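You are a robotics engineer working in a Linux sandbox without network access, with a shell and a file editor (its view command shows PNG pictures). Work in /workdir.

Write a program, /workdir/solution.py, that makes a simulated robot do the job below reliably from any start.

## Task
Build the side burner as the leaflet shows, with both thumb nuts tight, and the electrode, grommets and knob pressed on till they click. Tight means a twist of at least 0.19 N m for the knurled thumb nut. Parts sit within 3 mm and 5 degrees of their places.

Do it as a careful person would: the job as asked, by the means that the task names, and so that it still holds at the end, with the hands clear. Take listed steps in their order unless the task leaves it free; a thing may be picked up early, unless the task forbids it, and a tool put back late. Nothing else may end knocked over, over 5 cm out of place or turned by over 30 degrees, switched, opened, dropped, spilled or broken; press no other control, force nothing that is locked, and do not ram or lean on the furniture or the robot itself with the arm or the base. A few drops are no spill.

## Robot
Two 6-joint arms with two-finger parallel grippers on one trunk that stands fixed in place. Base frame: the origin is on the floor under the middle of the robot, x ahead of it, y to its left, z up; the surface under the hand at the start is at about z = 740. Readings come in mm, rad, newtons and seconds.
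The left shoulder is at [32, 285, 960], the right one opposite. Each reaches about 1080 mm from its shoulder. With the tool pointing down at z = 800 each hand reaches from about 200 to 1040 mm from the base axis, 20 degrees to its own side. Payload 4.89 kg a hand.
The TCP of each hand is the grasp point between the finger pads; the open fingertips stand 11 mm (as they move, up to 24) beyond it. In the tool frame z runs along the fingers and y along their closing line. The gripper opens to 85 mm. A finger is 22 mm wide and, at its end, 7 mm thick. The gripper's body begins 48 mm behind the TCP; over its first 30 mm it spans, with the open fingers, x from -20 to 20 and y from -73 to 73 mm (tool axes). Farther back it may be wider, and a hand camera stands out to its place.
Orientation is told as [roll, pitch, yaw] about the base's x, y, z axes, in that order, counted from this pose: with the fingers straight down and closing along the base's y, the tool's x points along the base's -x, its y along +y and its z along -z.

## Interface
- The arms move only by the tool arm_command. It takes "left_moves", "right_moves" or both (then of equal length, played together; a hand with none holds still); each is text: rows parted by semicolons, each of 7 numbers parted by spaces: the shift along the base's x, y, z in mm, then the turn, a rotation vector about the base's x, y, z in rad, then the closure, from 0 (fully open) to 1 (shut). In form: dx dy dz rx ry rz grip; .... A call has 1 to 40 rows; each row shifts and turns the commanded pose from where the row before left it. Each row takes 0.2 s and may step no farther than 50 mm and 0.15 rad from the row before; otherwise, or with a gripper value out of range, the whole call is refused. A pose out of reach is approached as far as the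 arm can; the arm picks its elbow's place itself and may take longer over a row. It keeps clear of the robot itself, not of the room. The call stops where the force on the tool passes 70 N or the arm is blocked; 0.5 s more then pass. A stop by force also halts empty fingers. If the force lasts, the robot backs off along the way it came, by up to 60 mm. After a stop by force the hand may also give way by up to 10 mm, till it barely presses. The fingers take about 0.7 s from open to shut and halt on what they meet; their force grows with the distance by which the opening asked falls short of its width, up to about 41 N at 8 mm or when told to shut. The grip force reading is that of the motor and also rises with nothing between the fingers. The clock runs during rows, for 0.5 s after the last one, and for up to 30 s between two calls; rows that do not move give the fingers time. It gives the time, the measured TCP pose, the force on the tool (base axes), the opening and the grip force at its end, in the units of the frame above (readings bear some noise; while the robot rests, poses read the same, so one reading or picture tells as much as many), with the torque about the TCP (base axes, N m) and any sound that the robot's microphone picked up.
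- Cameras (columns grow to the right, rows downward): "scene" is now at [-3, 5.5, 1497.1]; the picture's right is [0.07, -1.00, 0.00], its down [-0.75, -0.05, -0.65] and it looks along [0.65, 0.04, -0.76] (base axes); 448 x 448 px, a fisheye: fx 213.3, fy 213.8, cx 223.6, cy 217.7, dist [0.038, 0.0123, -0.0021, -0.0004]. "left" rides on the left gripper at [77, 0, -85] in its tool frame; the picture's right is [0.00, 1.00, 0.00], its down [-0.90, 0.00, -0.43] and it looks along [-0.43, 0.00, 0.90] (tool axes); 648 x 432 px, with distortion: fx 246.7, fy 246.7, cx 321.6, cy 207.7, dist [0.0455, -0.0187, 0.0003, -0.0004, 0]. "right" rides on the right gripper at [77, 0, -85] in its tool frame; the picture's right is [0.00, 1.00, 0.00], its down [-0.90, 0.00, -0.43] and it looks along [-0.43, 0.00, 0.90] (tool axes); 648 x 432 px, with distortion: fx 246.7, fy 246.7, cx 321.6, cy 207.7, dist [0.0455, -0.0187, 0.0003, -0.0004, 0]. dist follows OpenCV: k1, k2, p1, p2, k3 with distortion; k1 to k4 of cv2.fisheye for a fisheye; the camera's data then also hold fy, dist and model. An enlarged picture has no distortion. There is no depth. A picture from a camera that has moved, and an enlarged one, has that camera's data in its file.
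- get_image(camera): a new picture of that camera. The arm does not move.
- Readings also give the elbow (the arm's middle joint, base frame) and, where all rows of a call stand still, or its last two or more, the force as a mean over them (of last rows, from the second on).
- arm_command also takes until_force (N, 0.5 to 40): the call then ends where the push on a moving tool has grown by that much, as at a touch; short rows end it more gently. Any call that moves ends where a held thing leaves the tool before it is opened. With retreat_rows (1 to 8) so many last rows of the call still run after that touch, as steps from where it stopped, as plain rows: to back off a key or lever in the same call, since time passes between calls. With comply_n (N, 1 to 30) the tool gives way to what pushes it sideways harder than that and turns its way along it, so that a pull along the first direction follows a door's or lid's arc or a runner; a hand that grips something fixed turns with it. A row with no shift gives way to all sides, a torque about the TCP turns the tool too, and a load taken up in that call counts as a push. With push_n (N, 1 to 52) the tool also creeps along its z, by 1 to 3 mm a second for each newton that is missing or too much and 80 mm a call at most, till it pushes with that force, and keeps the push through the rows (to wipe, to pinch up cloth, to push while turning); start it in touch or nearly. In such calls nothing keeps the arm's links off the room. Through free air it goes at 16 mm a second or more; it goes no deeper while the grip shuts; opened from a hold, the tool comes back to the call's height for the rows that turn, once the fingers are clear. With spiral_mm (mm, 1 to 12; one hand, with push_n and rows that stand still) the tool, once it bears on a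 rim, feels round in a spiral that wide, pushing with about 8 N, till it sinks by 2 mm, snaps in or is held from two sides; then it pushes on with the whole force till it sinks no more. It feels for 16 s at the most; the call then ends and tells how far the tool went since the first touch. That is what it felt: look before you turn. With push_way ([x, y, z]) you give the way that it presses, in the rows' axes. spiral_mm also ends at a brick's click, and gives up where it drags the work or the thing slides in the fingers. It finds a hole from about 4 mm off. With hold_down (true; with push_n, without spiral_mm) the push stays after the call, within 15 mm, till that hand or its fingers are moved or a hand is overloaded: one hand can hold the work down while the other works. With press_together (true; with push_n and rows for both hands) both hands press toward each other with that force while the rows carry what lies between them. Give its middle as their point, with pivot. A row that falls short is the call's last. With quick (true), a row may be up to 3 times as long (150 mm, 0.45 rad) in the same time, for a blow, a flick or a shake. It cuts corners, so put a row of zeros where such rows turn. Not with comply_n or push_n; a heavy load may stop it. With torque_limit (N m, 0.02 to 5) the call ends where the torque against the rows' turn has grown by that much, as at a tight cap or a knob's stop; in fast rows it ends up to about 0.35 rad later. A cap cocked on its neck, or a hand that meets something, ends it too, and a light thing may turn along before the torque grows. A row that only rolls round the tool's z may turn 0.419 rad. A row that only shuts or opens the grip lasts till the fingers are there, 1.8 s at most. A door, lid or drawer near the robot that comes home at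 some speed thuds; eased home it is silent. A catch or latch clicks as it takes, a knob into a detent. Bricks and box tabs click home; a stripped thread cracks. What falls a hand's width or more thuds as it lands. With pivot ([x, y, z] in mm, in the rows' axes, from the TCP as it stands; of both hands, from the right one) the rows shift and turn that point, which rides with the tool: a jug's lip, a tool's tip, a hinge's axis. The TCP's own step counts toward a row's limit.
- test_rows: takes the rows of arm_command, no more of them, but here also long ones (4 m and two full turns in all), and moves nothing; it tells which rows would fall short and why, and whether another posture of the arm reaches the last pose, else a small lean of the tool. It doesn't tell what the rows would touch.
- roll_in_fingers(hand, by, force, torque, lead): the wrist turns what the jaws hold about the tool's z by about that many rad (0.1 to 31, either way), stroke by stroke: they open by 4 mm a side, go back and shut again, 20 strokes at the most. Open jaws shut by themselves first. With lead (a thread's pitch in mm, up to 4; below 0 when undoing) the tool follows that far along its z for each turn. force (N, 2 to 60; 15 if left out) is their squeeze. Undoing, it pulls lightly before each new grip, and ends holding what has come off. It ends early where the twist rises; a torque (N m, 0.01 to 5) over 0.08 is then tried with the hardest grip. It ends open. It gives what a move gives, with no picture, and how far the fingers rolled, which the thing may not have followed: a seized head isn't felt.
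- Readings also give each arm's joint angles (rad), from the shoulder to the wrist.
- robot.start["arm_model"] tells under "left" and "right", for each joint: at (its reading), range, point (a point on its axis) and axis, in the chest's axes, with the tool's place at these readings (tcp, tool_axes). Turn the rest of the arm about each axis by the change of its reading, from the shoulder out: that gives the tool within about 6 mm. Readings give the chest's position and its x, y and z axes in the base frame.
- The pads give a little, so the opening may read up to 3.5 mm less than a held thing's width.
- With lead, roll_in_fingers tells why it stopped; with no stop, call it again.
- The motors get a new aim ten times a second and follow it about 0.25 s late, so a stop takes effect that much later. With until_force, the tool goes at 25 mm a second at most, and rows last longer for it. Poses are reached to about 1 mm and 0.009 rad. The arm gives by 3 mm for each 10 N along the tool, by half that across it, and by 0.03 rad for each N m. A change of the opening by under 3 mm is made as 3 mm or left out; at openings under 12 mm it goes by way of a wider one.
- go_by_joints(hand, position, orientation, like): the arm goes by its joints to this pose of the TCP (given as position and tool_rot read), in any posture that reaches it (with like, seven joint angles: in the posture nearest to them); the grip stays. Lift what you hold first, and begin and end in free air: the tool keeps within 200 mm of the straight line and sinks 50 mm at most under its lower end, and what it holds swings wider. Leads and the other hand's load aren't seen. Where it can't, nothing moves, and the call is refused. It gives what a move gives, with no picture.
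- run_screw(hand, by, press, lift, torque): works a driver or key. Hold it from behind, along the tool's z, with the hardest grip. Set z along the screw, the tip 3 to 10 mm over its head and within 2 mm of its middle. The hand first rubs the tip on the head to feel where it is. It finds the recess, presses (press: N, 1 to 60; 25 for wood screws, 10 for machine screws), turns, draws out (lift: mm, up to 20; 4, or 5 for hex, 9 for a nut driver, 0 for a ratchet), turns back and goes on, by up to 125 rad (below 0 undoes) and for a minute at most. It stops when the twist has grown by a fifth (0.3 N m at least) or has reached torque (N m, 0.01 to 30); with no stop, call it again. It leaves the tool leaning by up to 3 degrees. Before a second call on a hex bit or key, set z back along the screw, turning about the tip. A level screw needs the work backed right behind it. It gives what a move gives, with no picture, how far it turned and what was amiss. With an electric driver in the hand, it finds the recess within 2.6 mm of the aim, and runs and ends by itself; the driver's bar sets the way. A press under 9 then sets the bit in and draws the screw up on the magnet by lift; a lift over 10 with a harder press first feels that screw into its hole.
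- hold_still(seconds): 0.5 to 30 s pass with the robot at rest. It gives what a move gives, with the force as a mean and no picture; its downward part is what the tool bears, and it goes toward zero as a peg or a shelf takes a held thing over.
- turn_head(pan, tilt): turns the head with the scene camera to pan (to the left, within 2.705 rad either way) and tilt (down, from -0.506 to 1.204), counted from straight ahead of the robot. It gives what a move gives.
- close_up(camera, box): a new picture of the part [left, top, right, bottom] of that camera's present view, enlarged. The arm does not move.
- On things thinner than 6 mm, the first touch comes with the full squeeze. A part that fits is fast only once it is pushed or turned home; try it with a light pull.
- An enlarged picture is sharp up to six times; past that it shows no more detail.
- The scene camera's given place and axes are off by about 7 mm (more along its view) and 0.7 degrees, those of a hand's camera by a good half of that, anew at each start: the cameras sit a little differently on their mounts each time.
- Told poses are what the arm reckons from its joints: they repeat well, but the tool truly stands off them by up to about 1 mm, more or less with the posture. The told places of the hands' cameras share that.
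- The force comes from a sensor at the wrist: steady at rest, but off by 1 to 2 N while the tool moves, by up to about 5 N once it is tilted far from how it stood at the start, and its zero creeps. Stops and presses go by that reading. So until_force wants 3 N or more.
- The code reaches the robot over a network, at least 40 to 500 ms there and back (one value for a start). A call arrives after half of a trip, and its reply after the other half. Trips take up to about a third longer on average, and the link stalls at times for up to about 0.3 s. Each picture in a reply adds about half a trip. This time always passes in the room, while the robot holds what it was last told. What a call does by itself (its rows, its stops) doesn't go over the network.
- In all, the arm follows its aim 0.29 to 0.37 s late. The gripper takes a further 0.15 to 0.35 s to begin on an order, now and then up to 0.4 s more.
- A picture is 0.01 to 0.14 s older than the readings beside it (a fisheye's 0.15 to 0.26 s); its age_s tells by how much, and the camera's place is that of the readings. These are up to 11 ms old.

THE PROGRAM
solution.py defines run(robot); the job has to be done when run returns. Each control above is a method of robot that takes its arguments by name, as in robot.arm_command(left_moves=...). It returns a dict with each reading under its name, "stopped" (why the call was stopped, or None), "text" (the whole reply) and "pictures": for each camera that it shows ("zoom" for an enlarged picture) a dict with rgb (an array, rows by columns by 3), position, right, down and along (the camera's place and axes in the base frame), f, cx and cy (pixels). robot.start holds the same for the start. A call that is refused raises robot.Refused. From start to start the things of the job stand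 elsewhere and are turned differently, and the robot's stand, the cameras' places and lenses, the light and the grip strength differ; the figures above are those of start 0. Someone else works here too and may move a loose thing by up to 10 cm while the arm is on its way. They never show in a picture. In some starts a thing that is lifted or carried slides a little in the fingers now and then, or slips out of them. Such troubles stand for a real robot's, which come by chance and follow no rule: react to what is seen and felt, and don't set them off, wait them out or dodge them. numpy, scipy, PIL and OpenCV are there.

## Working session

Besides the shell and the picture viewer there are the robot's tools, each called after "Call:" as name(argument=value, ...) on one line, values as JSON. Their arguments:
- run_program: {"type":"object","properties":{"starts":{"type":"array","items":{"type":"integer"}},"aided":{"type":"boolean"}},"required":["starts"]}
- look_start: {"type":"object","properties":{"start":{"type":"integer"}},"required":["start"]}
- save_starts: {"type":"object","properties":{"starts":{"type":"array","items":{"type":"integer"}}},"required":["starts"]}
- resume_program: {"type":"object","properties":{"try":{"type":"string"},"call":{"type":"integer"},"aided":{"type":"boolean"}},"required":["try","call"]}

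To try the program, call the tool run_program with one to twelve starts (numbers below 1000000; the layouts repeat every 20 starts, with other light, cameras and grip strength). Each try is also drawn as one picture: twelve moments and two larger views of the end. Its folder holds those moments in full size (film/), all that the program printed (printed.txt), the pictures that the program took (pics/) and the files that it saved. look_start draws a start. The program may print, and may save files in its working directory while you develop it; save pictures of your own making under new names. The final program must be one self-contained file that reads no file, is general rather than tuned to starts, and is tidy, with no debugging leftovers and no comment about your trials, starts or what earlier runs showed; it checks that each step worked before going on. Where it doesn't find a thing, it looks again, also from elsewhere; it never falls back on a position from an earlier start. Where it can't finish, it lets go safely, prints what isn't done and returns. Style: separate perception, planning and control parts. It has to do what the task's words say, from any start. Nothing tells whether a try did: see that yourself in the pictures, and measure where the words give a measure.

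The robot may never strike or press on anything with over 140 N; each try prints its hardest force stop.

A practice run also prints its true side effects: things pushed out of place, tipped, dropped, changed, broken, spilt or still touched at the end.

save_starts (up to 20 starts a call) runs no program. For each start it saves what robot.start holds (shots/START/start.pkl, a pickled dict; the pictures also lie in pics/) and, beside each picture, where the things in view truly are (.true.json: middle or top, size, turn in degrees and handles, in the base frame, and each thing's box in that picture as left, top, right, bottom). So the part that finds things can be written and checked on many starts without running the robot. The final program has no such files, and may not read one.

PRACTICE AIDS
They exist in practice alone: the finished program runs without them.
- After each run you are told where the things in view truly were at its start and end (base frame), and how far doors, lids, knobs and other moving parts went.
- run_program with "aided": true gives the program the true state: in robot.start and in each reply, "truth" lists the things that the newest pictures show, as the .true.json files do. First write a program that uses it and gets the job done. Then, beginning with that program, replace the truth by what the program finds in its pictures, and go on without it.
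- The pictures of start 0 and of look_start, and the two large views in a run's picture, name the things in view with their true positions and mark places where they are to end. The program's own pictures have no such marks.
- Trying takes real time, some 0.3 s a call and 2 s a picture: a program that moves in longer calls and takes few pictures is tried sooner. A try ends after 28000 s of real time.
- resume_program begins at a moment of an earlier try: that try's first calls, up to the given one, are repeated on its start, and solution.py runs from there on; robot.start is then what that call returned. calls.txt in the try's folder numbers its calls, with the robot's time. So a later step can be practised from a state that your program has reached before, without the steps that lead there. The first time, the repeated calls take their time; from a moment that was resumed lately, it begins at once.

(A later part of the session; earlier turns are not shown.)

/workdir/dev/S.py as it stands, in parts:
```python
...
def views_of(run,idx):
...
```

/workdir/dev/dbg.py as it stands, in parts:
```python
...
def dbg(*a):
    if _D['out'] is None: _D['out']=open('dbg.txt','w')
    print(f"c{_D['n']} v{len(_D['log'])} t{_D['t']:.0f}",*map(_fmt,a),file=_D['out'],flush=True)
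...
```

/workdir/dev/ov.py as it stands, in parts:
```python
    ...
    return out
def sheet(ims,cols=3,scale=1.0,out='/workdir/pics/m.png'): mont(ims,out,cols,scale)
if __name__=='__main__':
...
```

Call:
run_program(starts=[200,202,203,204,206,207,210,212,214], aided=true)

```text
start 200: the program ran to its end; ended at 3774 s after 1735 calls; force stops 1, the hardest at 70 N; side effects: none; picture: runs/022_start200/film.png
truly, at the start (base frame, mm): side burner pan middle [729.0, 100.0, 773.0], turned 91.0 degrees; burner base middle [671.0, 352.0, 751.0], turned -115.0 degrees; brass flame ring middle [464.0, 248.0, 749.0], turned 9.0 degrees; burner cap middle [509.0, 440.0, 747.0], turned -65.0 degrees; pan support middle [800.0, 562.0, 767.0], turned 111.0 degrees; wind guard middle [815.0, -229.0, 767.0], turned -151.0 degrees; wind guard middle [916.0, -402.0, 767.0], turned -30.0 degrees; red grommet middle [541.0, -43.0, 749.0], turned -69.0 degrees; red grommet middle [830.0, -130.0, 749.0], turned -153.0 degrees; red grommet middle [448.0, -247.0, 749.0], turned 149.0 degrees; red grommet middle [560.0, -283.0, 749.0], turned 176.0 degrees; white electrode middle [781.0, -122.0, 746.0], turned -129.0 degrees; small black knob middle [553.0, -98.0, 753.0], turned 29.0 degrees; knurled thumb nut middle [554.0, 152.0, 747.0], turned -54.0 degrees; knurled thumb nut middle [744.0, -374.0, 747.0], turned -167.0 degrees; small parts board middle [659.0, -211.0, 753.0], turned -90.0 degrees
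truly, at the end (base frame, mm): side burner pan middle [712.0, 137.0, 773.0], turned 80.0 degrees; burner base middle [694.0, 149.0, 801.0], turned -100.0 degrees; brass flame ring middle [695.0, 148.0, 815.0], turned -7.0 degrees; burner cap middle [701.0, 156.0, 831.0], turned 42.0 degrees; pan support middle [695.0, 150.0, 822.0], turned 80.0 degrees; wind guard middle [921.0, -412.0, 791.0], turned 67.0 degrees; wind guard middle [904.0, -367.0, 767.0], turned -31.0 degrees; red grommet middle [751.0, 69.0, 794.0], turned 148.0 degrees; red grommet middle [636.0, 230.0, 794.0], turned 129.0 degrees; red grommet middle [670.0, -47.0, 749.0], turned 92.0 degrees; white electrode middle [737.0, 142.0, 801.0], turned 24.0 degrees; small black knob middle [557.0, -198.0, 753.0], turned 29.0 degrees; knurled thumb nut middle [704.0, 210.0, 802.0], turned 118.0 degrees; gas valve middle [666.0, -714.0, 793.0], turned -94.0 degrees
Not done: thumb nut, electrode, grommet, burner cap, wind guard, wind guard, knob

start 202: the program ran to its end; ended at 2466 s after 1122 calls; force stops 0; side effects: none; picture: runs/022_start202/film.png
truly, at the start (base frame, mm): side burner pan middle [696.0, 101.0, 773.0], turned -92.0 degrees; burner base middle [495.0, 291.0, 751.0], turned 82.0 degrees; brass flame ring middle [474.0, 152.0, 749.0], turned 27.0 degrees; burner cap middle [417.0, 473.0, 747.0], turned -31.0 degrees; pan support middle [747.0, 391.0, 767.0], turned -109.0 degrees; wind guard middle [762.0, -149.0, 767.0], turned 80.0 degrees; wind guard middle [841.0, -375.0, 767.0], turned -76.0 degrees; red grommet middle [476.0, -132.0, 749.0], turned -108.0 degrees; red grommet middle [473.0, 8.0, 749.0], turned 49.0 degrees; red grommet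 middle [877.0, -158.0, 749.0], turned -169.0 degrees; red grommet middle [513.0, -79.0, 749.0], turned 99.0 degrees; white electrode middle [866.0, -264.0, 746.0], turned 152.0 degrees; small black knob middle [524.0, -333.0, 753.0], turned -66.0 degrees; knurled thumb nut middle [513.0, 66.0, 747.0], turned -12.0 degrees; knurled thumb nut middle [599.0, -372.0, 747.0], turned -128.0 degrees; small parts board middle [609.0, -211.0, 753.0], turned -90.0 degrees
truly, at the end (base frame, mm): side burner pan middle [696.0, 101.0, 773.0], turned -92.0 degrees; burner base middle [716.0, 91.0, 801.0], turned 88.0 degrees; burner cap middle [718.0, 75.0, 831.0], turned 90.0 degrees; pan support middle [717.0, 91.0, 823.0], turned 178.0 degrees; wind guard middle [762.0, 27.0, 817.0], turned 178.0 degrees; wind guard middle [766.0, 152.0, 817.0], turned -92.0 degrees; red grommet middle [648.0, 163.0, 793.0], turned 83.0 degrees; red grommet middle [644.0, 23.0, 793.0], turned 105.0 degrees; small black knob middle [597.0, 20.0, 806.0], turned -92.0 degrees; knurled thumb nut middle [580.0, 54.0, 797.0], turned -10.0 degrees; knurled thumb nut middle [714.0, 29.0, 801.0], turned -159.0 degrees; gas valve middle [616.0, -714.0, 793.0], turned -94.0 degrees; gas valve middle [616.0, -778.0, 793.0], turned -90.0 degrees; gas valve middle [616.0, -842.0, 793.0], turned -86.0 degrees; valve board middle [654.0, -778.0, 753.0], turned -90.0 degrees
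Not done: thumb nut, electrode

start 203: the program ran to its end; ended at 2886 s after 1519 calls; force stops 0; side effects: none; picture: runs/022_start203/film.png
truly, at the start (base frame, mm): side burner pan middle [656.0, 95.0, 773.0], turned -104.0 degrees; burner base middle [616.0, 382.0, 751.0], turned -81.0 degrees; brass flame ring middle [507.0, 394.0, 749.0], turned 49.0 degrees; burner cap middle [529.0, 533.0, 747.0], turned 77.0 degrees; pan support middle [815.0, 457.0, 767.0], turned -67.0 degrees; wind guard middle [791.0, -147.0, 767.0], turned -87.0 degrees; wind guard middle [910.0, -337.0, 767.0], turned -33.0 degrees; red grommet middle [542.0, -384.0, 749.0], turned 38.0 degrees; red grommet middle [589.0, -400.0, 749.0], turned -138.0 degrees; red grommet middle [758.0, -298.0, 749.0], turned -170.0 degrees; red grommet middle [714.0, -399.0, 749.0], turned 112.0 degrees; white electrode middle [749.0, -248.0, 746.0], turned 117.0 degrees; small black knob middle [564.0, -265.0, 753.0], turned -46.0 degrees; knurled thumb nut middle [924.0, -159.0, 747.0], turned -3.0 degrees; knurled thumb nut middle [798.0, -319.0, 747.0], turned 171.0 degrees; small parts board middle [659.0, -211.0, 753.0], turned -90.0 degrees
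truly, at the end (base frame, mm): side burner pan middle [656.0, 95.0, 773.0], turned -104.0 degrees; burner base middle [646.0, 292.0, 776.0], turned -85.0 degrees; brass flame ring middle [607.0, 206.0, 799.0], turned 30.0 degrees; burner cap middle [520.0, 531.0, 747.0], turned 71.0 degrees; pan support middle [673.0, 82.0, 822.0], turned -103.0 degrees; wind guard middle [705.0, 9.0, 817.0], turned 166.0 degrees; wind guard middle [735.0, 131.0, 817.0], turned -104.0 degrees; red grommet middle [589.0, 30.0, 793.0], turned 69.0 degrees; small black knob middle [542.0, 36.0, 806.0], turned -104.0 degrees; knurled thumb nut middle [659.0, 21.0, 801.0], turned 68.0 degrees; gas valve middle [666.0, -714.0, 793.0], turned -94.0 degrees; gas valve middle [666.0, -778.0, 793.0], turned -90.0 degrees
Not done: burner base, electrode, flame ring, burner cap

start 204: the program ran to its end; ended at 2462 s after 1293 calls; force stops 0; side effects: none; picture: runs/022_start204/film.png
truly, at the start (base frame, mm): side burner pan middle [728.0, 28.0, 773.0], turned -91.0 degrees; burner base middle [494.0, 339.0, 751.0], turned 59.0 degrees; brass flame ring middle [692.0, 513.0, 749.0], turned -89.0 degrees; burner cap middle [879.0, 441.0, 747.0], turned 115.0 degrees; pan support middle [685.0, 289.0, 767.0], turned -93.0 degrees; wind guard middle [789.0, -198.0, 767.0], turned -172.0 degrees; wind guard middle [820.0, -354.0, 767.0], turned -179.0 degrees; red grommet middle [518.0, -267.0, 749.0], turned 146.0 degrees; red grommet middle [500.0, 45.0, 749.0], turned -113.0 degrees; red grommet middle [992.0, -270.0, 749.0], turned 150.0 degrees; red grommet middle [936.0, -283.0, 749.0], turned -87.0 degrees; white electrode middle [729.0, -312.0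, 746.0], turned -114.0 degrees; small black knob middle [620.0, -373.0, 767.0], turned 149.0 degrees; knurled thumb nut middle [900.0, -222.0, 747.0], turned 108.0 degrees; knurled thumb nut middle [537.0, -10.0, 747.0], turned -145.0 degrees; small parts board middle [637.0, -257.0, 753.0], turned -92.0 degrees
truly, at the end (base frame, mm): side burner pan middle [728.0, 28.0, 773.0], turned -91.0 degrees; burner base middle [748.0, 18.0, 801.0], turned 89.0 degrees; brass flame ring middle [749.0, 18.0, 815.0], turned -136.0 degrees; burner cap middle [748.0, 18.0, 825.0], turned 85.0 degrees; pan support middle [748.0, 18.0, 821.0], turned -91.0 degrees; wind guard middle [787.0, -199.0, 767.0], turned -171.0 degrees; wind guard middle [820.0, -354.0, 767.0], turned -179.0 degrees; red grommet middle [522.0, -199.0, 749.0], turned 157.0 degrees; red grommet middle [817.0, -54.0, 793.0], turned -65.0 degrees; small black knob middle [630.0, -55.0, 806.0], turned -91.0 degrees; knurled thumb nut middle [747.0, -44.0, 801.0], turned 175.0 degrees; gas valve middle [666.0, -764.0, 793.0], turned -94.0 degrees
Not done: thumb nut, electrode, grommet, grommet, wind guard, wind guard

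start 206: the program ran to its end; ended at 2890 s after 1347 calls; force stops 0; side effects: none; picture: runs/022_start206/film.png
truly, at the start (base frame, mm): side burner pan middle [645.0, -51.0, 773.0], turned 86.0 degrees; burner base middle [410.0, 161.0, 751.0], turned 7.0 degrees; brass flame ring middle [571.0, 337.0, 749.0], turned 100.0 degrees; burner cap middle [636.0, 450.0, 747.0], turned -85.0 degrees; pan support middle [681.0, 209.0, 767.0], turned -90.0 degrees; wind guard middle [731.0, -286.0, 767.0], turned -10.0 degrees; wind guard middle [717.0, -418.0, 767.0], turned -85.0 degrees; red grommet middle [635.0, -417.0, 749.0], turned 164.0 degrees; red grommet middle [691.0, -535.0, 749.0], turned -113.0 degrees; red grommet middle [832.0, -463.0, 749.0], turned -130.0 degrees; red grommet middle [469.0, -118.0, 749.0], turned -51.0 degrees; white electrode middle [378.0, -335.0, 746.0], turned -97.0 degrees; small black knob middle [436.0, -353.0, 753.0], turned -140.0 degrees; knurled thumb nut middle [443.0, -410.0, 747.0], turned -3.0 degrees; knurled thumb nut middle [444.0, -186.0, 747.0], turned -167.0 degrees; small parts board middle [559.0, -361.0, 753.0], turned -90.0 degrees
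truly, at the end (base frame, mm): 
Not done: thumb nut, burner cap, wind guard, wind guard, knob

start 207: the program ran to its end; ended at 2662 s after 1528 calls; force stops 0; side effects: none; picture: runs/022_start207/film.png
truly, at the start (base frame, mm): side burner pan middle [636.0, 61.0, 773.0], turned -93.0 degrees; burner base middle [388.0, 283.0, 751.0], turned -20.0 degrees; brass flame ring middle [550.0, 334.0, 749.0], turned -12.0 degrees; burner cap middle [567.0, 458.0, 747.0], turned 172.0 degrees; pan support middle [687.0, 312.0, 767.0], turned 10.0 degrees; wind guard middle [701.0, -174.0, 767.0], turned -88.0 degrees; wind guard middle [700.0, -355.0, 767.0], turned -90.0 degrees; red grommet middle [369.0, -215.0, 749.0], turned 105.0 degrees; red grommet middle [412.0, -262.0, 749.0], turned 12.0 degrees; red grommet middle [369.0, -286.0, 749.0], turned -57.0 degrees; white electrode middle [559.0, -444.0, 746.0], turned 158.0 degrees; small black knob middle [794.0, -343.0, 753.0], turned 111.0 degrees; knurled thumb nut middle [786.0, -229.0, 747.0], turned 77.0 degrees; knurled thumb nut middle [479.0, -168.0, 747.0], turned -119.0 degrees; small parts board middle [559.0, -261.0, 753.0], turned -90.0 degrees
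truly, at the end (base frame, mm): side burner pan middle [635.0, 61.0, 773.0], turned -93.0 degrees; burner base middle [654.0, 51.0, 801.0], turned -93.0 degrees; brass flame ring middle [655.0, 51.0, 815.0], turned -30.0 degrees; burner cap middle [655.0, 51.0, 825.0], turned 114.0 degrees; pan support middle [670.0, 186.0, 792.0], turned -1.0 degrees; wind guard middle [700.0, -14.0, 817.0], turned 177.0 degrees; wind guard middle [657.0, -267.0, 767.0], turned -108.0 degrees; red grommet middle [546.0, -49.0, 799.0], turned 111.0 degrees; red grommet middle [582.0, -16.0, 793.0], turned 20.0 degrees; red grommet middle [588.0, 124.0, 793.0], turned -18.0 degrees; white electrode middle [611.0, 53.0, 801.0], turned 59.0 degrees; small black knob middle [534.0, -18.0, 806.0], turned -93.0 degrees; knurled thumb nut middle [652.0, -11.0, 801.0], turned 89.0 degrees; knurled thumb nut middle [637.0, -38.0, 797.0], turned -50.0 degrees; gas valve middle [566.0, -764.0, 793.0], turned -94.0 degrees; gas valve middle [566.0, -828.0, 793.0], turned -90.0 degrees
Not done: thumb nut, grommet, pan support, wind guard

start 210: the program ran to its end; ended at 3071 s after 1504 calls; force stops 0; side effects: none; picture: runs/022_start210/film.png
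truly, at the start (base frame, mm): side burner pan middle [780.0, 42.0, 773.0], turned -89.0 degrees; burner base middle [522.0, 263.0, 751.0], turned 54.0 degrees; brass flame ring middle [536.0, 419.0, 749.0], turned 123.0 degrees; burner cap middle [745.0, 455.0, 747.0], turned 45.0 degrees; pan support middle [909.0, 389.0, 767.0], turned -95.0 degrees; wind guard middle [834.0, -181.0, 767.0], turned -87.0 degrees; wind guard middle [979.0, -394.0, 767.0], turned -56.0 degrees; red grommet middle [643.0, -200.0, 749.0], turned -78.0 degrees; red grommet middle [521.0, -71.0, 749.0], turned -78.0 degrees; red grommet middle [591.0, -147.0, 749.0], turned -126.0 degrees; red grommet middle [574.0, -353.0, 749.0], turned -37.0 degrees; white electrode middle [545.0, -262.0, 746.0], turned 86.0 degrees; small black knob middle [584.0, -76.0, 753.0], turned -163.0 degrees; knurled thumb nut middle [929.0, -170.0, 747.0], turned 178.0 degrees; knurled thumb nut middle [593.0, -250.0, 747.0], turned -118.0 degrees; small parts board middle [709.0, -261.0, 753.0], turned -90.0 degrees
truly, at the end (base frame, mm): side burner pan middle [780.0, 42.0, 773.0], turned -89.0 degrees; burner base middle [800.0, 32.0, 801.0], turned 91.0 degrees; brass flame ring middle [800.0, 33.0, 815.0], turned 108.0 degrees; burner cap middle [800.0, 33.0, 825.0], turned -131.0 degrees; pan support middle [744.0, 249.0, 772.0], turned -172.0 degrees; wind guard middle [842.0, -45.0, 817.0], turned -167.0 degrees; wind guard middle [847.0, 97.0, 817.0], turned -89.0 degrees; red grommet middle [643.0, -200.0, 749.0], turned -78.0 degrees; red grommet middle [729.0, 102.0, 793.0], turned -53.0 degrees; red grommet middle [732.0, -38.0, 793.0], turned -116.0 degrees; white electrode middle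 [756.0, 32.0, 801.0], turned -168.0 degrees; small black knob middle [685.0, -44.0, 806.0], turned -89.0 degrees; knurled thumb nut middle [801.0, -29.0, 801.0], turned -178.0 degrees; knurled thumb nut middle [641.0, -169.0, 747.0], turned -132.0 degrees; gas valve middle [716.0, -764.0, 793.0], turned -94.0 degrees
Not done: thumb nut, grommet, pan support, wind guard

start 212: the program ran to its end; ended at 3157 s after 1748 calls; force stops 0; side effects: none; picture: runs/022_start212/film.png
truly, at the start (base frame, mm): side burner pan middle [727.0, 42.0, 773.0], turned -91.0 degrees; burner base middle [569.0, 339.0, 751.0], turned 174.0 degrees; brass flame ring middle [629.0, 477.0, 749.0], turned -120.0 degrees; burner cap middle [790.0, 467.0, 747.0], turned 34.0 degrees; pan support middle [751.0, 308.0, 767.0], turned -102.0 degrees; wind guard middle [814.0, -176.0, 767.0], turned -80.0 degrees; wind guard middle [1009.0, -329.0, 767.0], turned 0.0 degrees; red grommet middle [520.0, 52.0, 749.0], turned -95.0 degrees; red grommet middle [780.0, -274.0, 749.0], turned -168.0 degrees; red grommet middle [565.0, 126.0, 749.0], turned 98.0 degrees; red grommet middle [500.0, -316.0, 749.0], turned -175.0 degrees; white electrode middle [545.0, -53.0, 746.0], turned -155.0 degrees; small black knob middle [778.0, -415.0, 753.0], turned -71.0 degrees; knurled thumb nut middle [653.0, -407.0, 747.0], turned -135.0 degrees; knurled thumb nut middle [561.0, -227.0, 747.0], turned 35.0 degrees; small parts board middle [659.0, -261.0, 753.0], turned -90.0 degrees
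truly, at the end (base frame, mm): side burner pan middle [726.0, 76.0, 773.0], turned -89.0 degrees; burner base middle [746.0, 67.0, 801.0], turned 91.0 degrees; brass flame ring middle [746.0, 65.0, 815.0], turned -149.0 degrees; pan support middle [746.0, 67.0, 823.0], turned -179.0 degrees; wind guard middle [786.0, -154.0, 791.0], turned -134.0 degrees; wind guard middle [998.0, -362.0, 767.0], turned 4.0 degrees; red grommet middle [812.0, -37.0, 799.0], turned -160.0 degrees; red grommet middle [677.0, -4.0, 794.0], turned 94.0 degrees; red grommet middle [817.0, -3.0, 794.0], turned -175.0 degrees; white electrode middle [630.0, 15.0, 796.0], turned -40.0 degrees; small black knob middle [777.0, -415.0, 753.0], turned -69.0 degrees; knurled thumb nut middle [747.0, 5.0, 801.0], turned 154.0 degrees; knurled thumb nut middle [711.0, -14.0, 797.0], turned 180.0 degrees; gas valve middle [666.0, -764.0, 793.0], turned -94.0 degrees
Not done: thumb nut, electrode, grommet, burner cap, pan support, wind guard, wind guard, knob

start 214: the program ran to its end; ended at 2445 s after 1128 calls; force stops 0; side effects: none; picture: runs/022_start214/film.png
truly, at the start (base frame, mm): side burner pan middle [708.0, 45.0, 773.0], turned 87.0 degrees; burner base middle [484.0, 186.0, 751.0], turned -86.0 degrees; brass flame ring middle [488.0, 368.0, 749.0], turned 24.0 degrees; burner cap middle [703.0, 547.0, 747.0], turned 26.0 degrees; pan support middle [743.0, 304.0, 767.0], turned -98.0 degrees; wind guard middle [868.0, -301.0, 767.0], turned 2.0 degrees; wind guard middle [647.0, -480.0, 767.0], turned -99.0 degrees; red grommet middle [757.0, -344.0, 749.0], turned 16.0 degrees; red grommet middle [495.0, -222.0, 749.0], turned 150.0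 degrees; red grommet middle [755.0, -458.0, 749.0], turned 117.0 degrees; red grommet middle [793.0, -158.0, 749.0], turned 66.0 degrees; white electrode middle [506.0, -357.0, 746.0], turned -119.0 degrees; small black knob middle [648.0, -167.0, 767.0], turned -34.0 degrees; knurled thumb nut middle [859.0, -206.0, 747.0], turned -55.0 degrees; knurled thumb nut middle [576.0, -196.0, 747.0], turned 33.0 degrees; small parts board middle [659.0, -261.0, 753.0], turned -90.0 degrees
truly, at the end (base frame, mm): side burner pan middle [707.0, 45.0, 773.0], turned 87.0 degrees; burner base middle [688.0, 55.0, 801.0], turned -93.0 degrees; brass flame ring middle [688.0, 55.0, 815.0], turned -8.0 degrees; burner cap middle [687.0, 52.0, 831.0], turned -111.0 degrees; pan support middle [688.0, 55.0, 822.0], turned -93.0 degrees; wind guard middle [637.0, -6.0, 817.0], turned 87.0 degrees; wind guard middle [644.0, 120.0, 817.0], turned -3.0 degrees; red grommet middle [622.0, 128.0, 793.0], turned -127.0 degrees; red grommet middle [615.0, -11.0, 793.0], turned 106.0 degrees; red grommet middle [761.0, 122.0, 793.0], turned 51.0 degrees; red grommet middle [755.0, -18.0, 794.0], turned 85.0 degrees; white electrode middle [732.0, 53.0, 801.0], turned -37.0 degrees; small black knob middle [809.0, 124.0, 806.0], turned 87.0 degrees; knurled thumb nut middle [667.0, 120.0, 797.0], turned 73.0 degrees; knurled thumb nut middle [685.0, -7.0, 801.0], turned 35.0 degrees
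Not done: thumb nut, burner cap
```

```bash
cd /workdir/dev; for r in /workdir/runs/022_*; do echo == ${r##*start}; grep -h 'LOST\|STEP' $r/dbg.txt | grep -v 'left 0' | sed 's/^c\([0-9]*\) v[0-9]* t[0-9]* /c\1 /; s/LOST //; s/survey //; s/truth //; s/\.\([ )]\)/\1/g; s/found //' | awk '{printf "%s; ", $0} END{print ""}'; done
```

```text
== 200
c123 thumb nut 36 52 55 (554 152 747) 0 -64 (740 755) True; c380 STEP thumb nut left 1; c480 electrode 193 209 212 (503 18 746) 90 4 (739 753) True; c542 STEP electrode left 1; c626 grommet 258 274 277 (506 -21 749) 90 -167 (736 761) True; c740 grommet 300 316 319 (446 -246 749) 0 123 (740 759) True; c817 grommet 331 347 350 (671 -68 749) 90 -66 (738 759) True; c932 STEP grommet left 1; c1018 flame ring 425 441 444 (559 182 749) 0 16 (740 758) True; c1087 burner cap 454 470 473 (583 382 747) 180 50 (740 755) True; c1175 STEP burner cap left 1; c1261 pan support 530 546 549 (753 344 767) 0 101 (740 795) True; c1330 wind guard 559 575 578 (763 -62 792) 25 94 (740 845) False; c1508 STEP wind guard left 2; c1734 STEP knob left 1; 
== 202
c123 thumb nut 36 52 55 (580 54 797) 0 -10 (790 805) False; c275 STEP thumb nut left 1; c361 electrode 145 161 164 (784 -213 746) 90 -106 (738 754) True; c441 STEP electrode left 1; c526 grommet 221 237 240 (513 -79 749) 0 90 (740 759) True; c624 grommet 259 275 278 (473 8 749) 0 54 (740 759) True; c707 grommet 292 308 311 (520 -92 749) 0 -109 (740 759) True; c785 flame ring 323 339 342 (474 152 749) 0 26 (740 758) True; c854 burner cap 352 368 371 (432 424 747) 180 72 (740 755) True; c945 pan support 387 403 406 (743 391 767) 0 -109 (740 795) True; c1031 wind guard 423 439 442 (837 -380 767) 0 -77 (740 795) True; c1100 knob 452 468 471 (521 -335 753) 0 -64 (740 767) True; 
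== 203
c107 burner base 29 45 48 (639 272 781) 24 -88 (738 823) False; c206 STEP burner base left 1; c291 thumb nut 115 131 134 (924 -159 747) 0 -7 (740 755) True; c411 thumb nut 165 181 184 (759 -157 747) 0 -163 (740 755) True; c482 electrode 194 210 213 (677 -2 796) 90 173 (789 803) False; c581 STEP electrode left 1; c667 grommet 280 296 299 (757 -283 749) 0 176 (740 759) True; c740 grommet 309 325 328 (542 -384 749) 0 15 (740 759) True; c812 grommet 338 354 357 (664 -393 749) 90 63 (736 761) True; c905 grommet 373 389 392 (603 -354 749) 0 -149 (740 759) True; c979 flame ring 402 418 421 (607 206 799) 0 30 (790 808) False; c1078 STEP flame ring left 1; c1162 burner cap 488 504 507 (523 531 747) 0 72 (740 755) True; c1290 STEP burner cap left 1; c1342 pan support 562 578 581 (757 296 767) 0 -87 (740 795) True; c1429 wind guard 598 614 617 (847 -257 767) 0 -10 (740 795) True; c1498 knob 627 643 646 (570 -261 753) 0 -45 (740 767) True; 
== 204
c107 burner base 29 45 48 (554 263 751) 0 66 (740 762) True; c180 thumb nut 60 76 79 (537 -10 747) 0 -158 (740 755) True; c256 thumb nut 91 107 110 (831 -82 797) 0 126 (790 805) False; c355 STEP thumb nut left 1; c441 electrode 177 193 196 (832 -209 746) 90 5 (738 754) True; c521 STEP electrode left 1; c604 grommet 253 269 272 (499 45 749) 0 -115 (740 759) True; c683 grommet 284 300 303 (873 -161 749) 0 -108 (740 759) True; c816 grommet 338 354 357 (825 -123 749) 90 57 (736 761) True; c875 STEP grommet left 2; c977 burner cap 411 427 430 (879 441 747) 0 116 (740 755) True; c1065 wind guard 447 463 466 (787 -199 767) 0 -171 (740 795) False; c1183 STEP wind guard left 2; c1269 knob 541 557 560 (620 -373 767) 0 147 (754 781) True; 
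== 206
c173 thumb nut 57 73 76 (492 -209 747) 0 -136 (740 755) True; c398 STEP thumb nut left 1; c484 electrode 197 213 216 (382 -314 746) 90 -13 (739 754) True; c556 grommet 226 242 245 (469 -118 749) 0 -53 (740 759) True; c650 grommet 262 278 281 (833 -463 749) 0 -118 (740 759) True; c745 flame ring 298 314 317 (577 271 749) 180 -80 (740 758) True; c822 burner cap 330 346 349 (620 472 747) 180 134 (740 755) True; c872 STEP burner cap left 1; c917 pan support 367 383 not in truth; c1122 STEP wind guard left 2; c1167 knob 474 490 not in truth; c1346 STEP knob left 1; 
== 207
c107 burner base 29 45 48 (397 274 751) 0 -21 (740 762) True; c176 thumb nut 58 74 77 (630 -30 797) 0 -96 (790 805) False; c329 STEP thumb nut left 1; c415 electrode 167 183 186 (606 -355 760) 90 79 (752 768) True; c485 grommet 196 212 215 (546 -49 799) 0 111 (790 809) False; c583 grommet 232 248 251 (404 -408 749) 0 -66 (740 759) True; c736 STEP grommet left 1; c901 pan support 374 390 393 (670 186 792) 21 0 (739 845) False; c1000 STEP pan support left 1; c1282 wind guard 539 555 558 (673 -269 767) 0 -106 (740 795) True; c1420 STEP wind guard left 1; c1506 knob 633 649 652 (793 -344 753) 0 112 (740 767) True; 
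== 210
c196 thumb nut 66 82 85 (641 -169 747) 0 -132 (740 755) True; c314 STEP thumb nut left 1; c420 grommet 167 183 186 (627 -119 749) 0 -127 (740 759) True; c524 grommet 207 223 226 (585 -342 749) 0 -9 (740 759) True; c705 STEP grommet left 1; c790 flame ring 328 344 347 (575 383 749) 0 142 (740 758) True; c858 burner cap 357 373 376 (745 454 747) 0 45 (740 755) True; c927 pan support 386 402 405 (894 324 767) 0 -109 (740 795) True; c1062 STEP pan support left 1; c1147 wind guard 484 500 503 (842 -45 817) 0 -167 (790 845) False; c1393 STEP wind guard left 1; c1477 knob 630 646 649 (584 -76 753) 0 -163 (740 767) True; 
== 212
c124 thumb nut 36 52 55 (708 -45 797) 180 178 (790 805) False; c287 STEP thumb nut left 1; c390 electrode 155 171 174 (624 -10 796) 90 138 (790 802) False; c466 STEP electrode left 1; c552 grommet 229 245 248 (564 143 749) 90 -145 (736 761) True; c701 grommet 287 303 306 (810 -73 799) 0 -162 (790 809) False; c876 STEP grommet left 1; c961 flame ring 403 419 422 (638 460 749) 0 -122 (740 758) True; c1147 STEP burner cap left 1; c1239 pan support 524 540 543 (746 33 822) 0 179 (794 849) False; c1305 STEP pan support left 1; c1489 STEP wind guard left 2; c1747 STEP knob left 1; 
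== 214
c125 thumb nut 36 52 55 (604 -145 761) 0 22 (754 769) True; c197 thumb nut 65 81 84 (840 -111 747) 180 45 (740 755) True; c290 STEP thumb nut left 1; c446 grommet 164 180 183 (542 -108 749) 90 -121 (736 761) True; c533 grommet 197 213 216 (740 -361 749) 90 -96 (738 759) True; c620 grommet 230 246 249 (748 -253 749) 90 38 (738 759) True; c743 burner cap 276 292 295 (718 598 747) 180 -61 (740 755) True; c860 STEP burner cap left 1; c945 pan support 368 384 387 (742 305 767) 0 -98 (740 795) True; c1015 wind guard 397 413 416 (862 -278 767) 0 20 (740 795) True; c1084 wind guard 426 442 445 (633 -481 767) 0 -105 (740 795) True; 
```

```bash
cd /workdir/dev; cat > rg <<'E'
#!/bin/bash
# rg run from to [pattern]
awk -v a=$2 -v b=$3 '{c=substr($1,2)+0} c>=a && c<=b' /workdir/runs/$1*/dbg.txt | grep -v '   @\|checkpoint\|get_image\|close_up' | grep -E "${4:-TROUBLE|studied|transfer|INJECT|touched|built|STEP}" | sed 's/ t[0-9]* / /; s/\.0\([] )]\)/\1/g; s/\.\([ )]\)/\1/g; s/\(\.[0-9]\)[0-9]*/\1/g; s/thumb //; s/burner //' | cut -c1-${W:-150}
E
chmod +x rg; ./rg 022_start200 123 545; echo; ./rg 022_start206 173 400;  echo; ./rg 022_start210 196 320
```

```text
c127 v57 studied l nut [552.7 151.8 747.5] moved [-0.3 0.1 0] tilt 0 yaw 0 s 0.6 TRUE [1.3 0.2 -0.5] 0 -64 (740 755)
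c127 v57 == transfer nut left cost 3.1 grasp [552.7 151.8 767.6] (-0.2 [0 0 0]) put [706.3 171.4 821.6] (-0.7 [0 0 0]) seat
c133 v58 TROUBLE the left hand was stopped (stopped in row 5 (left hand): the held thing left the tool; the commanded pose is now the measured one)
c173 v76 studied l nut [548.5 191.6 747.5] moved [-0.4 1.1 0] tilt 0 yaw 0 s 0.4 TRUE [1.5 0.4 -0.5] 180 70 (740 755)
c173 v76 == transfer nut left cost 3.1 grasp [548.5 191.6 767.6] (-0.5 [0 0 0]) put [706.3 171.4 821.6] (-0.7 [0 0 0]) seat
c183 v80 touched l d [0.4 0.2 7] r [-0.0 0.0 -0] F [1 0.9 0] w 24.3 g [44.7]
c191 v81 built l nut [706 170.9 801.5] moved [0 0 0] tilt 0 yaw -14 s 1 TRUE [2 0.0 -0.5] 180 128 (794 809)
c191 v81 TROUBLE the nut doesn't sit as it should
c195 v83 studied nut NONE at [706 170.9 801.5] TRUE ((708 171 801) 180 128) yaw -13.9
c195 v83 TROUBLE the nut isn't where it was seen
c232 v101 studied r nut [743.8 -374.9 747.5] moved [-0.3 0.4 0] tilt 0 yaw 0 s 0.6 TRUE [0.2 0.9 -0.5] 0 -167 (740 755)
c232 v101 == transfer nut right cost 3.7 grasp [743.8 -374.9 767.6] (0 [0 0 0]) put [708.2 46.9 821.6] (0.8 [0 0 0]) seat
c242 v105 touched r d [-0.6 -0.1 7] r [-0.0 0.0 -0.0] F [-0.8 -0.1 -0.1] w 24.3 g [44.2]
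c248 v106 built r nut [709.8 45.3 801.5] moved [0 0 0] tilt 0 yaw 46 s 1 TRUE [-0.8 1.7 -0.5] 0 -150 (794 809)
c281 v122 TROUBLE no nut is to be seen within reach
c314 v138 TROUBLE no nut is to be seen within reach
c347 v154 TROUBLE no nut is to be seen within reach
c380 v170 TROUBLE no nut is to be seen within reach
c380 v170 STEP nut left 1
c418 v188 studied r electrode [780.7 -122.7 746] moved [-0.0 0.0 0] tilt 90 yaw 51.3 s 0.6 TRUE [0.3 0.7 0] 90 -129 (740 752)
c418 v188 == transfer electrode right cost 3.6 grasp [780.4 -123.1 766.9] (0.8 [0 0 0]) put [480 79.5 766.9] (1.5 [0 0 0]) table
c433 v192 studied l electrode [479.4 80.9 746] moved [-0.8 0.9 0.0] tilt 90 yaw 89.7 s 0.6 TRUE [0.6 0.1 0] 90 0 (740 752)
c433 v192 == transfer electrode left cost 13.3 grasp [479.5 99.6 763.6] (1.5 [-1.1 0.0 0]) put [767.9 117.1 819.7] (-2.6 [-0.3 0.4 0]) seat
c439 v193 INJECT electrode at [566.7 87.1 850.9]
c439 v193 TROUBLE DROPPED
c484 v214 studied r electrode [502.6 16.8 746] moved [1.7 -1.8 0] tilt 90 yaw -85.8 s 0.6 TRUE [0.4 1.2 0] 90 4 (739 753)
c489 v216 studied l electrode [501.7 18 746] moved [-0.8 1.2 0] tilt 90 yaw -86.1 s 0.6 TRUE [1.3 -0.0 0] 90 4 (739 753)
c489 v216 == transfer electrode left cost 19.2 grasp [502.6 4.9 768.7] (1.6 [0.5 0.0 -0]) put [768.5 124.3 814.2] (0.8 [-0.8 0.7 0]) seat
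c499 v220 touched l d [0.3 -0.2 9.1] r [0.0 -0 -0.0] F [3.2 1.4 0.2] w 11.7 g [44.9]
c505 v221 built l electrode [751.5 108.7 801] moved [0 0 0] tilt 0 yaw -134.2 s 1 TRUE [0.5 1.3 -0.0] 0 35 (781 821)
c505 v221 TROUBLE the electrode doesn't sit as it should
c509 v223 studied electrode NONE at [751.5 108.7 801] TRUE ((752 110 801) 0 35) yaw -134.1
c509 v223 TROUBLE the electrode isn't where it was seen
c542 v239 TROUBLE no electrode is to be seen within reach
c542 v239 STEP electrode left 1

c177 v78 studied r nut [491 -208.3 747.5] moved [-0.0 -0.0 0] tilt 0 yaw 0 s 0.6 TRUE [1 -0.7 -0.5] 0 -136 (740 755)
c177 v78 == transfer nut right cost 2.9 grasp [491 -208.3 767.6] (1.3 [0 0 0]) put [621.4 -100.6 821.7] (0.7 [0 0 0]) seat
c182 v79 TROUBLE the right hand was stopped (stopped in row 3 (right hand): the held thing left the tool; the commanded pose is now the measured one)
c222 v97 studied r nut [504.9 -217.4 752.1] moved [-0.6 0.0 0] tilt 90 yaw -20.8 s 0.3 TRUE [1.1 -0.6 0.9] 90 -113 (738 767)
c226 v99 studied r nut [442.4 -409.9 747.5] moved [-0.6 -0.5 0] tilt 0 yaw 0 s 0.6 TRUE [0.6 -0.1 -0.5] 0 -3 (740 755)
c226 v99 == transfer nut right cost 2.6 grasp [442.4 -409.9 767.6] (0 [0 0 0]) put [621.4 -100.6 821.7] (0.7 [0 0 0]) seat
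c236 v103 touched r d [-0.3 -0.6 6.5] r [0.0 0.0 0] F [-0.3 0.5 0.1] w 24.9 g [37.3]
c242 v104 built r nut [620.3 -101.1 801.5] moved [0 0 0] tilt 0 yaw 41 s 1 TRUE [0.7 -0.9 -0.5] 0 13 (794 809)
c246 v106 studied r nut [505.4 -217.4 752.1] moved [0.5 -0.0 0] tilt 90 yaw -19.7 s 0.2 TRUE [0.6 -0.6 0.9] 90 -113 (738 767)
c246 v106 TROUBLE no nut is to be seen within reach
c284 v124 studied r nut [505.2 -217.3 752.1] moved [-0.1 0.0 0] tilt 90 yaw -20.8 s 0.2 TRUE [0.8 -0.7 0.9] 90 -113 (738 767)
c284 v124 TROUBLE no nut is to be seen within reach
c322 v142 studied r nut [505.1 -217.3 752.1] moved [-0.0 0.0 0] tilt 90 yaw -20.9 s 0.3 TRUE [0.9 -0.7 0.9] 90 -113 (738 767)
c322 v142 TROUBLE no nut is to be seen within reach
c360 v160 studied r nut [505.1 -217.3 752.1] moved [-0.0 0.0 0] tilt 90 yaw -20.3 s 0.3 TRUE [0.9 -0.7 0.9] 90 -113 (738 767)
c360 v160 TROUBLE no nut is to be seen within reach
c398 v178 studied r nut [505.2 -217.3 752.1] moved [0.1 -0.0 0] tilt 90 yaw -23.2 s 0.2 TRUE [0.8 -0.7 0.9] 90 -113 (738 767)
c398 v178 TROUBLE no nut is to be seen within reach
c398 v178 STEP nut left 1

c200 v87 studied r nut [640.3 -169.7 747.5] moved [-0.0 -0.4 0] tilt 0 yaw 0 s 0.6 TRUE [0.7 0.7 -0.5] 0 -132 (740 755)
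c200 v87 TROUBLE no nut is to be seen within reach
c238 v105 studied r nut [640.3 -169.8 747.5] moved [-0.0 -0.2 0] tilt 0 yaw 0 s 0.6 TRUE [0.7 0.8 -0.5] 0 -132 (740 755)
c238 v105 TROUBLE no nut is to be seen within reach
c276 v123 studied r nut [640.3 -169.7 747.5] moved [0.0 0.2 0] tilt 0 yaw 0 s 0.6 TRUE [0.7 0.7 -0.5] 0 -132 (740 755)
c276 v123 TROUBLE no nut is to be seen within reach
c314 v141 studied r nut [640.3 -169.5 747.5] moved [0.0 0.2 0] tilt 0 yaw 0 s 0.6 TRUE [0.7 0.5 -0.5] 0 -132 (740 755)
c314 v141 TROUBLE no nut is to be seen within reach
c314 v141 STEP nut left 1
```

```bash
cd /workdir/dev; P='TROUBLE|studied|touched|built|STEP'; f(){ echo "-- $1"; ./rg 022_start$1 $2 $3 "$P" | sed 's/moved \[[^]]*\] //; s/ r \[.*F / F/; s/TROUBLE the //; s/TROUBLE //; s/ v[0-9]* / /; s/stopped in row [0-9]* (.* hand): //; s/; the commanded.*//' | awk '{k=$2 $3 $4 $5; if(k!=p) print; p=k}' | head -${4:-9} | cut -c1-120; }; f 200 817 935; f 200 1087 1175; f 200 1330 1735 22; f 202 361 441; f 204 441 521;  f 204 816 875; f 204 1065 1183; f 206 822 1346 24; f 207 583 736; f 207 1282 1420
```

```text
-- 200
c821 studied r grommet [670.7 -68.8 749] tilt 90 yaw 24.5 s 0.6 TRUE [0.3 0.8 0] 90 -66 (738 759)
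c821 no grommet is to be seen within reach
c858 studied l grommet [669.7 -67.7 749] tilt 90 yaw 24.1 s 0.6 TRUE [1.3 -0.3 0] 90 -66 (738 759)
c858 no grommet is to be seen within reach
c895 studied r grommet [670.6 -69.1 749] tilt 90 yaw 24.4 s 0.6 TRUE [0.4 1.1 0] 90 -66 (738 759)
c895 no grommet is to be seen within reach
c932 studied l grommet [669.7 -67.6 749] tilt 90 yaw 24.3 s 0.6 TRUE [1.3 -0.4 0] 90 -66 (738 759)
c932 no grommet is to be seen within reach
c932 STEP grommet left 1
-- 200
c1091 studied l cap [581.9 381.9 747.5] tilt 0 yaw 0 s 0.5 TRUE [1.1 0.0 -0.5] 180 50 (740 755)
c1095 fingers didn't get the cap
c1101 studied l cap [582.5 377.8 747.5] tilt 0 yaw 0 s 0.5
c1107 left hand was stopped (the held thing left the tool
c1142 no cap is to be seen within reach
c1175 STEP cap left 1
-- 200
c1335 studied r wind guard [916.7 -403.8 767.5] tilt 0 yaw -119.8 s 0.7 TRUE [-0.7 1.8 -0.5] 0 -30 (740 795)
c1344 pan isn't where it was
c1387 studied r wind guard [904.7 -367.9 767.5] tilt 0 yaw -120.7 s 0.9 TRUE [0.3 1.9 -0.5] 0 -31 (740 795)
c1396 pan isn't where it was
c1440 studied r wind guard [904.6 -367.2 767.3] tilt 0 yaw -120.6 s 0.7 TRUE [-0.6 2.2 -0.3] 0 -30 (740 795)
c1449 pan isn't where it was
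c1493 studied r wind guard [902.9 -368 770.7] tilt 0.1 yaw -121.4 s 0.6 TRUE [1.1 3 -3.7] 0 -31 (740 795)
c1502 pan isn't where it was
c1508 STEP wind guard left 2
c1546 studied r knob [553.1 -99.5 753.1] tilt 0 yaw 29.4 s 0.4 TRUE [-0.1 0.5 -0.1] 0 29 (740 767)
c1551 studied l knob [552.2 -98.5 753.1] tilt 0 yaw 29.4 s 0.4 TRUE [0.8 -0.5 -0.1] 0 29 (740 767)
c1555 fingers didn't get the knob
c1562 studied knob NONE at [552.2 -98.4 753.1] TRUE ((557 -198 753) 0 29) yaw 29.3
c1562 knob isn't where it was seen
c1600 studied r knob [557.3 -198.6 753.1] tilt 0 yaw 28.9 s 0.4 TRUE [-0.3 0.6 -0.1] 0 29 (740 767)
c1605 studied l knob [556.2 -197.1 753.1] tilt 0 yaw 28.4 s 0.4 TRUE [0.8 -0.9 -0.1] 0 29 (740 767)
c1614 pan isn't where it was
c1657 studied r knob [557.5 -198.9 753.1] tilt 0 yaw 28.7 s 0.4 TRUE [-0.5 0.9 -0.1] 0 28 (740 767)
c1662 studied l knob [556.2 -197.4 753.1] tilt 0 yaw 28.3 s 0.4 TRUE [0.8 -0.6 -0.1] 0 28 (740 767)
c1671 pan isn't where it was
c1714 studied r knob [557.2 -198.7 753.1] tilt 0 yaw 29.3 s 0.5 TRUE [-0.2 0.7 -0.1] 0 29 (740 767)
c1719 studied l knob [556.1 -197.4 753.1] tilt 0 yaw 28.9 s 0.3 TRUE [0.9 -0.6 -0.1] 0 29 (740 767)
-- 202
c365 studied r electrode [784.4 -212 746] tilt 90 yaw -15.6 s 0.5 TRUE [-0.4 -1 0] 90 -106 (738 754)
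c365 no electrode is to be seen within reach
c403 studied r electrode [784.4 -212.1 746] tilt 90 yaw -15.6 s 0.5 TRUE [-0.4 -0.9 0] 90 -106 (738 754)
c403 no electrode is to be seen within reach
c441 studied r electrode [784.2 -212.3 746] tilt 90 yaw -14.2 s 0.5 TRUE [-0.2 -0.7 0] 90 -106 (738 754)
c441 no electrode is to be seen within reach
c441 STEP electrode left 1
-- 204
c445 studied r electrode [832.3 -208.6 746] tilt 90 yaw 95.2 s 0.5 TRUE [-0.3 -0.4 0] 90 5 (738 754)
c445 no electrode is to be seen within reach
c483 studied r electrode [832.3 -208.5 746] tilt 90 yaw 94.9 s 0.5 TRUE [-0.3 -0.5 0] 90 5 (738 754)
c483 no electrode is to be seen within reach
c521 studied r electrode [832.5 -208.6 746] tilt 90 yaw 95.3 s 0.5 TRUE [-0.5 -0.4 0] 90 5 (738 754)
c521 no electrode is to be seen within reach
c521 STEP electrode left 1
-- 204
c820 studied r grommet [826 -122.3 749] tilt 90 yaw -33.5 s 0.5 TRUE [-1 -0.7 0] 90 57 (736 761)
c824 studied r grommet [522.8 -199.4 749] tilt 90 yaw 92.3 s 0.2 TRUE [-0.8 0.4 0] 56 157 (733 764)
c829 studied l grommet [522.1 -199.4 749.5] tilt 180 yaw 180 s 0.2 TRUE [-0.0 0.4 -0.5] 56 157 (733 764)
c829 no grommet is to be seen within reach
c866 studied r grommet [825.8 -122.3 749] tilt 90 yaw -33.8 s 0.5 TRUE [-0.8 -0.7 0] 90 57 (736 761)
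c870 studied r grommet [523 -199 749] tilt 90 yaw 91.7 s 0.2 TRUE [-1 0.0 0] 56 157 (733 764)
c875 studied l grommet [522 -199.4 749.5] tilt 180 yaw 180 s 0.2 TRUE [0.0 0.4 -0.5] 56 157 (733 764)
c875 no grommet is to be seen within reach
c875 STEP grommet left 2
-- 204
c1069 studied wind guard NONE at [751.5 -202.7 767.5] TRUE ((787 -199 767) 0 -171) yaw 99.5
c1069 wind guard isn't where it was seen
c1107 studied wind guard NONE at [753.7 -202.4 767.5] TRUE ((787 -199 767) 0 -171) yaw 99.1
c1107 wind guard isn't where it was seen
c1145 studied wind guard NONE at [765.4 -200.5 767.5] TRUE ((787 -199 767) 0 -171) yaw 99.5
c1145 wind guard isn't where it was seen
c1183 studied wind guard NONE at [751.5 -202.7 767.5] TRUE ((787 -199 767) 0 -171) yaw 99.5
c1183 wind guard isn't where it was seen
c1183 STEP wind guard left 2
-- 206
c826 studied l cap [620.4 472.6 747.5] tilt 0 yaw 0 s 0.5 TRUE [-0.4 -0.6 -0.5] 180 134 (740 755)
c830 fingers didn't get the cap
c836 studied l cap [620.5 474.6 747.5] tilt 0 yaw 0 s 0.5
c840 fingers didn't get the cap
c846 studied l cap [617.9 479.9 747.5] tilt 0 yaw 0 s 0.5 TRUE [0.1 0.0 -0.5] 180 132 (740 755)
c850 fingers didn't get the cap
c856 studied l cap [618 479.8 747.5] tilt 0 yaw 0 s 0.5 TRUE [0.0 0.2 -0.5] 180 132 (740 755)
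c860 fingers didn't get the cap
c866 studied l cap [618.1 479.9 747.5] tilt 0 yaw 0 s 0.5 TRUE [-0.0 0.1 -0.5] 180 133 (740 755)
c870 fingers didn't get the cap
c872 STEP cap left 1
c876 studied l pan support [681.2 210.3 767.5] tilt 0 yaw 0.2 s 0.7
c882 DROPPED
c922 studied l pan support [677.2 201.4 767.5] tilt 0 yaw 89.5 s 0.7
c932 touched l d [-0.4 0.5 4] F[0 1.1 -5] w 6.1 g [36.5]
c937 built l pan support [625.9 -38.5 822] tilt 0 yaw 85.9 s 1.
c937 STEP pan support left 0
c942 studied r wind guard [730.9 -286.6 767.5] tilt 0 yaw -100.1 s 0.8
c948 right hand was stopped (the held thing left the tool
c988 studied wind guard NONE at [720.8 -316.7 767.5] TRUE None yaw 5.4
c988 wind guard isn't where it was seen
c1026 studied wind guard NONE at [720.3 -316.6 767.5] TRUE None yaw 5.4
c1026 wind guard isn't where it was seen
c1064 studied r wind guard [715.3 -418 767.5] tilt 0 yaw -174.8 s 0.8
-- 207
c587 studied r grommet [404.8 -409.4 749.5] tilt 0 yaw 0 s 0.8 TRUE [-0.8 1.4 -0.5] 0 -66 (740 759)
c597 touched r d [0.2 -0.5 1.1] F[0.1 0 0.3] w 17.7 g [40.5]
c604 built r grommet [588.8 123.6 792.7] tilt 0 yaw 42 s 1 TRUE [-0.8 0.4 0.3] 0 -18 (783 802)
c637 no grommet is to be seen within reach
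c736 STEP grommet left 1
-- 207
c1286 studied r wind guard [672.7 -270.9 767.5] tilt 0 yaw 164.2 s 0.8 TRUE [0.3 1.9 -0.5] 0 -106 (740 795)
c1296 touched r d [2 1.6 39.4] F[0.6 0.3 0] w 2.7 g [36.6]
c1302 touched r d [0.4 0.0 40.2] F[0.6 1.8 2] w 2.7 g [36.1]
c1308 touched r d [0.0 -0.1 39.9] F[0.3 1.4 1.8] w 2.7 g [35.8]
c1308 wind guard doesn't go in
c1318 studied r wind guard [670.7 -269.9 768.3] tilt 0.1 yaw 163.9 s 0.8 TRUE [1.3 1.9 -1.3] 0 -106 (740 795)
c1328 touched r d [-0.3 0.5 35.6] F[0.5 -0.1 -1.3] w 2.7 g [36.2]
c1334 touched r d [-0.6 0.1 35.2] F[0.4 2 1.1] w 2.7 g [36.7]
c1340 touched r d [0.8 -0.8 35.2] F[0.1 0.9 0.3] w 2.7 g [36.5]
```

```bash
cd /workdir/dev; cat mont.py; cat > sh2.py <<'E'
from S import *
import sys
# sh2.py cols scale run:i,j ...
cols,scale=int(sys.argv[1]),float(sys.argv[2]); ims=[]
for a in sys.argv[3:]:
    run,idx=a.split(':'); run=run if '_' in run else '022_start'+run
    for k,v in zip(idx.split(','),views_of(run,[int(i) for i in idx.split(',')])):
        im=cv2.resize(v.rgb[...,::-1],(int(648*scale),int(432*scale)),interpolation=cv2.INTER_AREA); cv2.putText(im,f'{run[-3:]}:{k}',(3,14),0,0.5,(0,255,255),1); ims.append(im)
while len(ims)%cols: ims.append(0*ims[0])
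cv2.imwrite('/workdir/pics/m.png',np.vstack([np.hstack(ims[i:i+cols]) for i in range(0,len(ims),cols)]))
E
python sh2.py 3 0.66 202:36,37,52 202:53,54 203:210 212:52,53 212:171
```

```text
import sys,cv2,numpy as np,os
def mont(files,out,cols=3,scale=1.0,label=True):
    ims=[]
    for f in files:
        im=cv2.imread(f) if isinstance(f,str) else f.copy()
        if im is None: continue
        if scale!=1: im=cv2.resize(im,None,fx=scale,fy=scale,interpolation=cv2.INTER_AREA if scale<1 else cv2.INTER_CUBIC)
        if label and isinstance(f,str): cv2.putText(im,os.path.basename(f)[:-4],(3,14),0,0.5,(0,255,255),1)
        ims.append(im)
    H=max(i.shape[0] for i in ims);W=max(i.shape[1] for i in ims)
    rows=(len(ims)+cols-1)//cols
    M=np.zeros((rows*H,cols*W,3),np.uint8)
    for k,i in enumerate(ims):
        r,c=divmod(k,cols); M[r*H:r*H+i.shape[0],c*W:c*W+i.shape[1]]=i
    cv2.imwrite(out,M)
if __name__=='__main__':
    mont(sys.argv[4:],sys.argv[1],int(sys.argv[2]),float(sys.argv[3]))
```

View /workdir/pics/m.png

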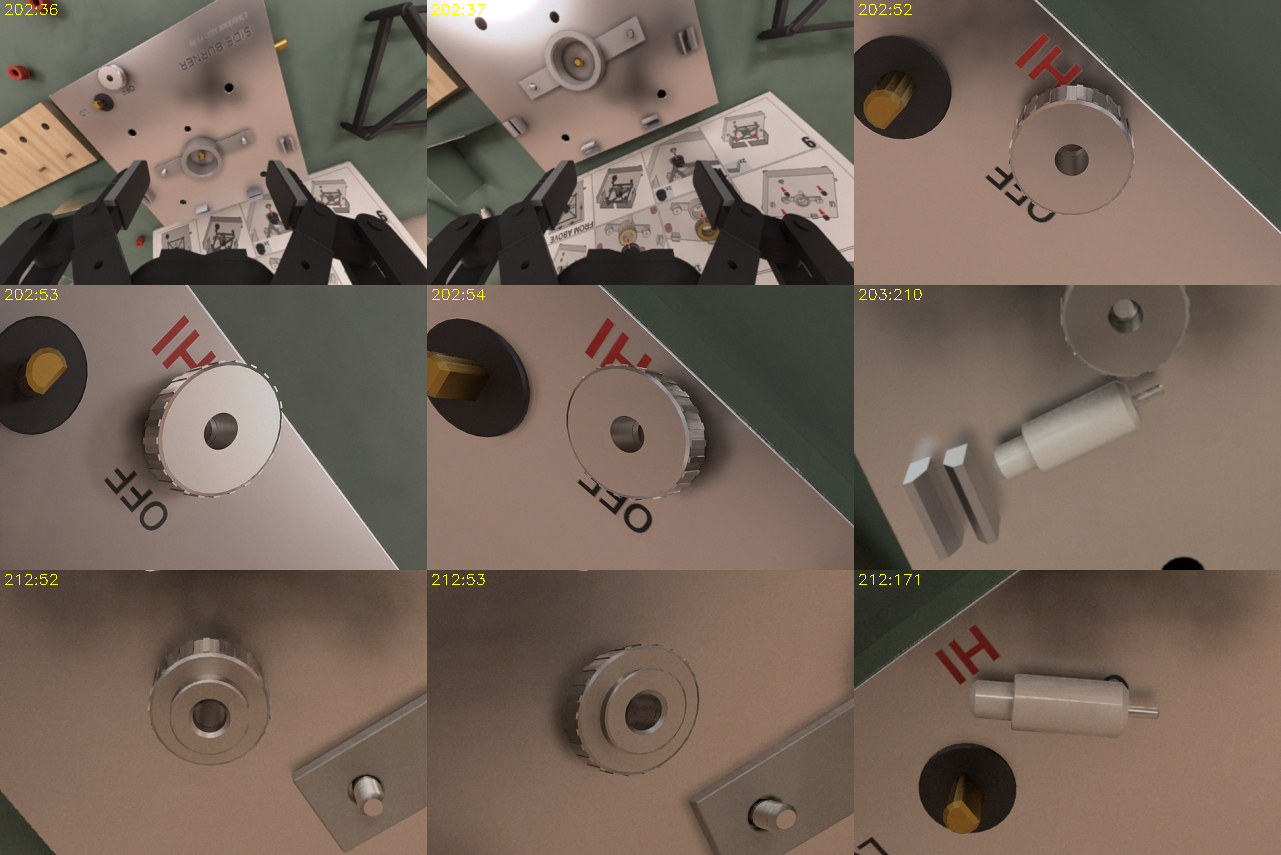

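```bash
cd /workdir/dev; python sh2.py 3 0.66 200:575,576 204:463 203:45,46 207:390 212:540 200:470 206:314
```

```text
(no output)
```

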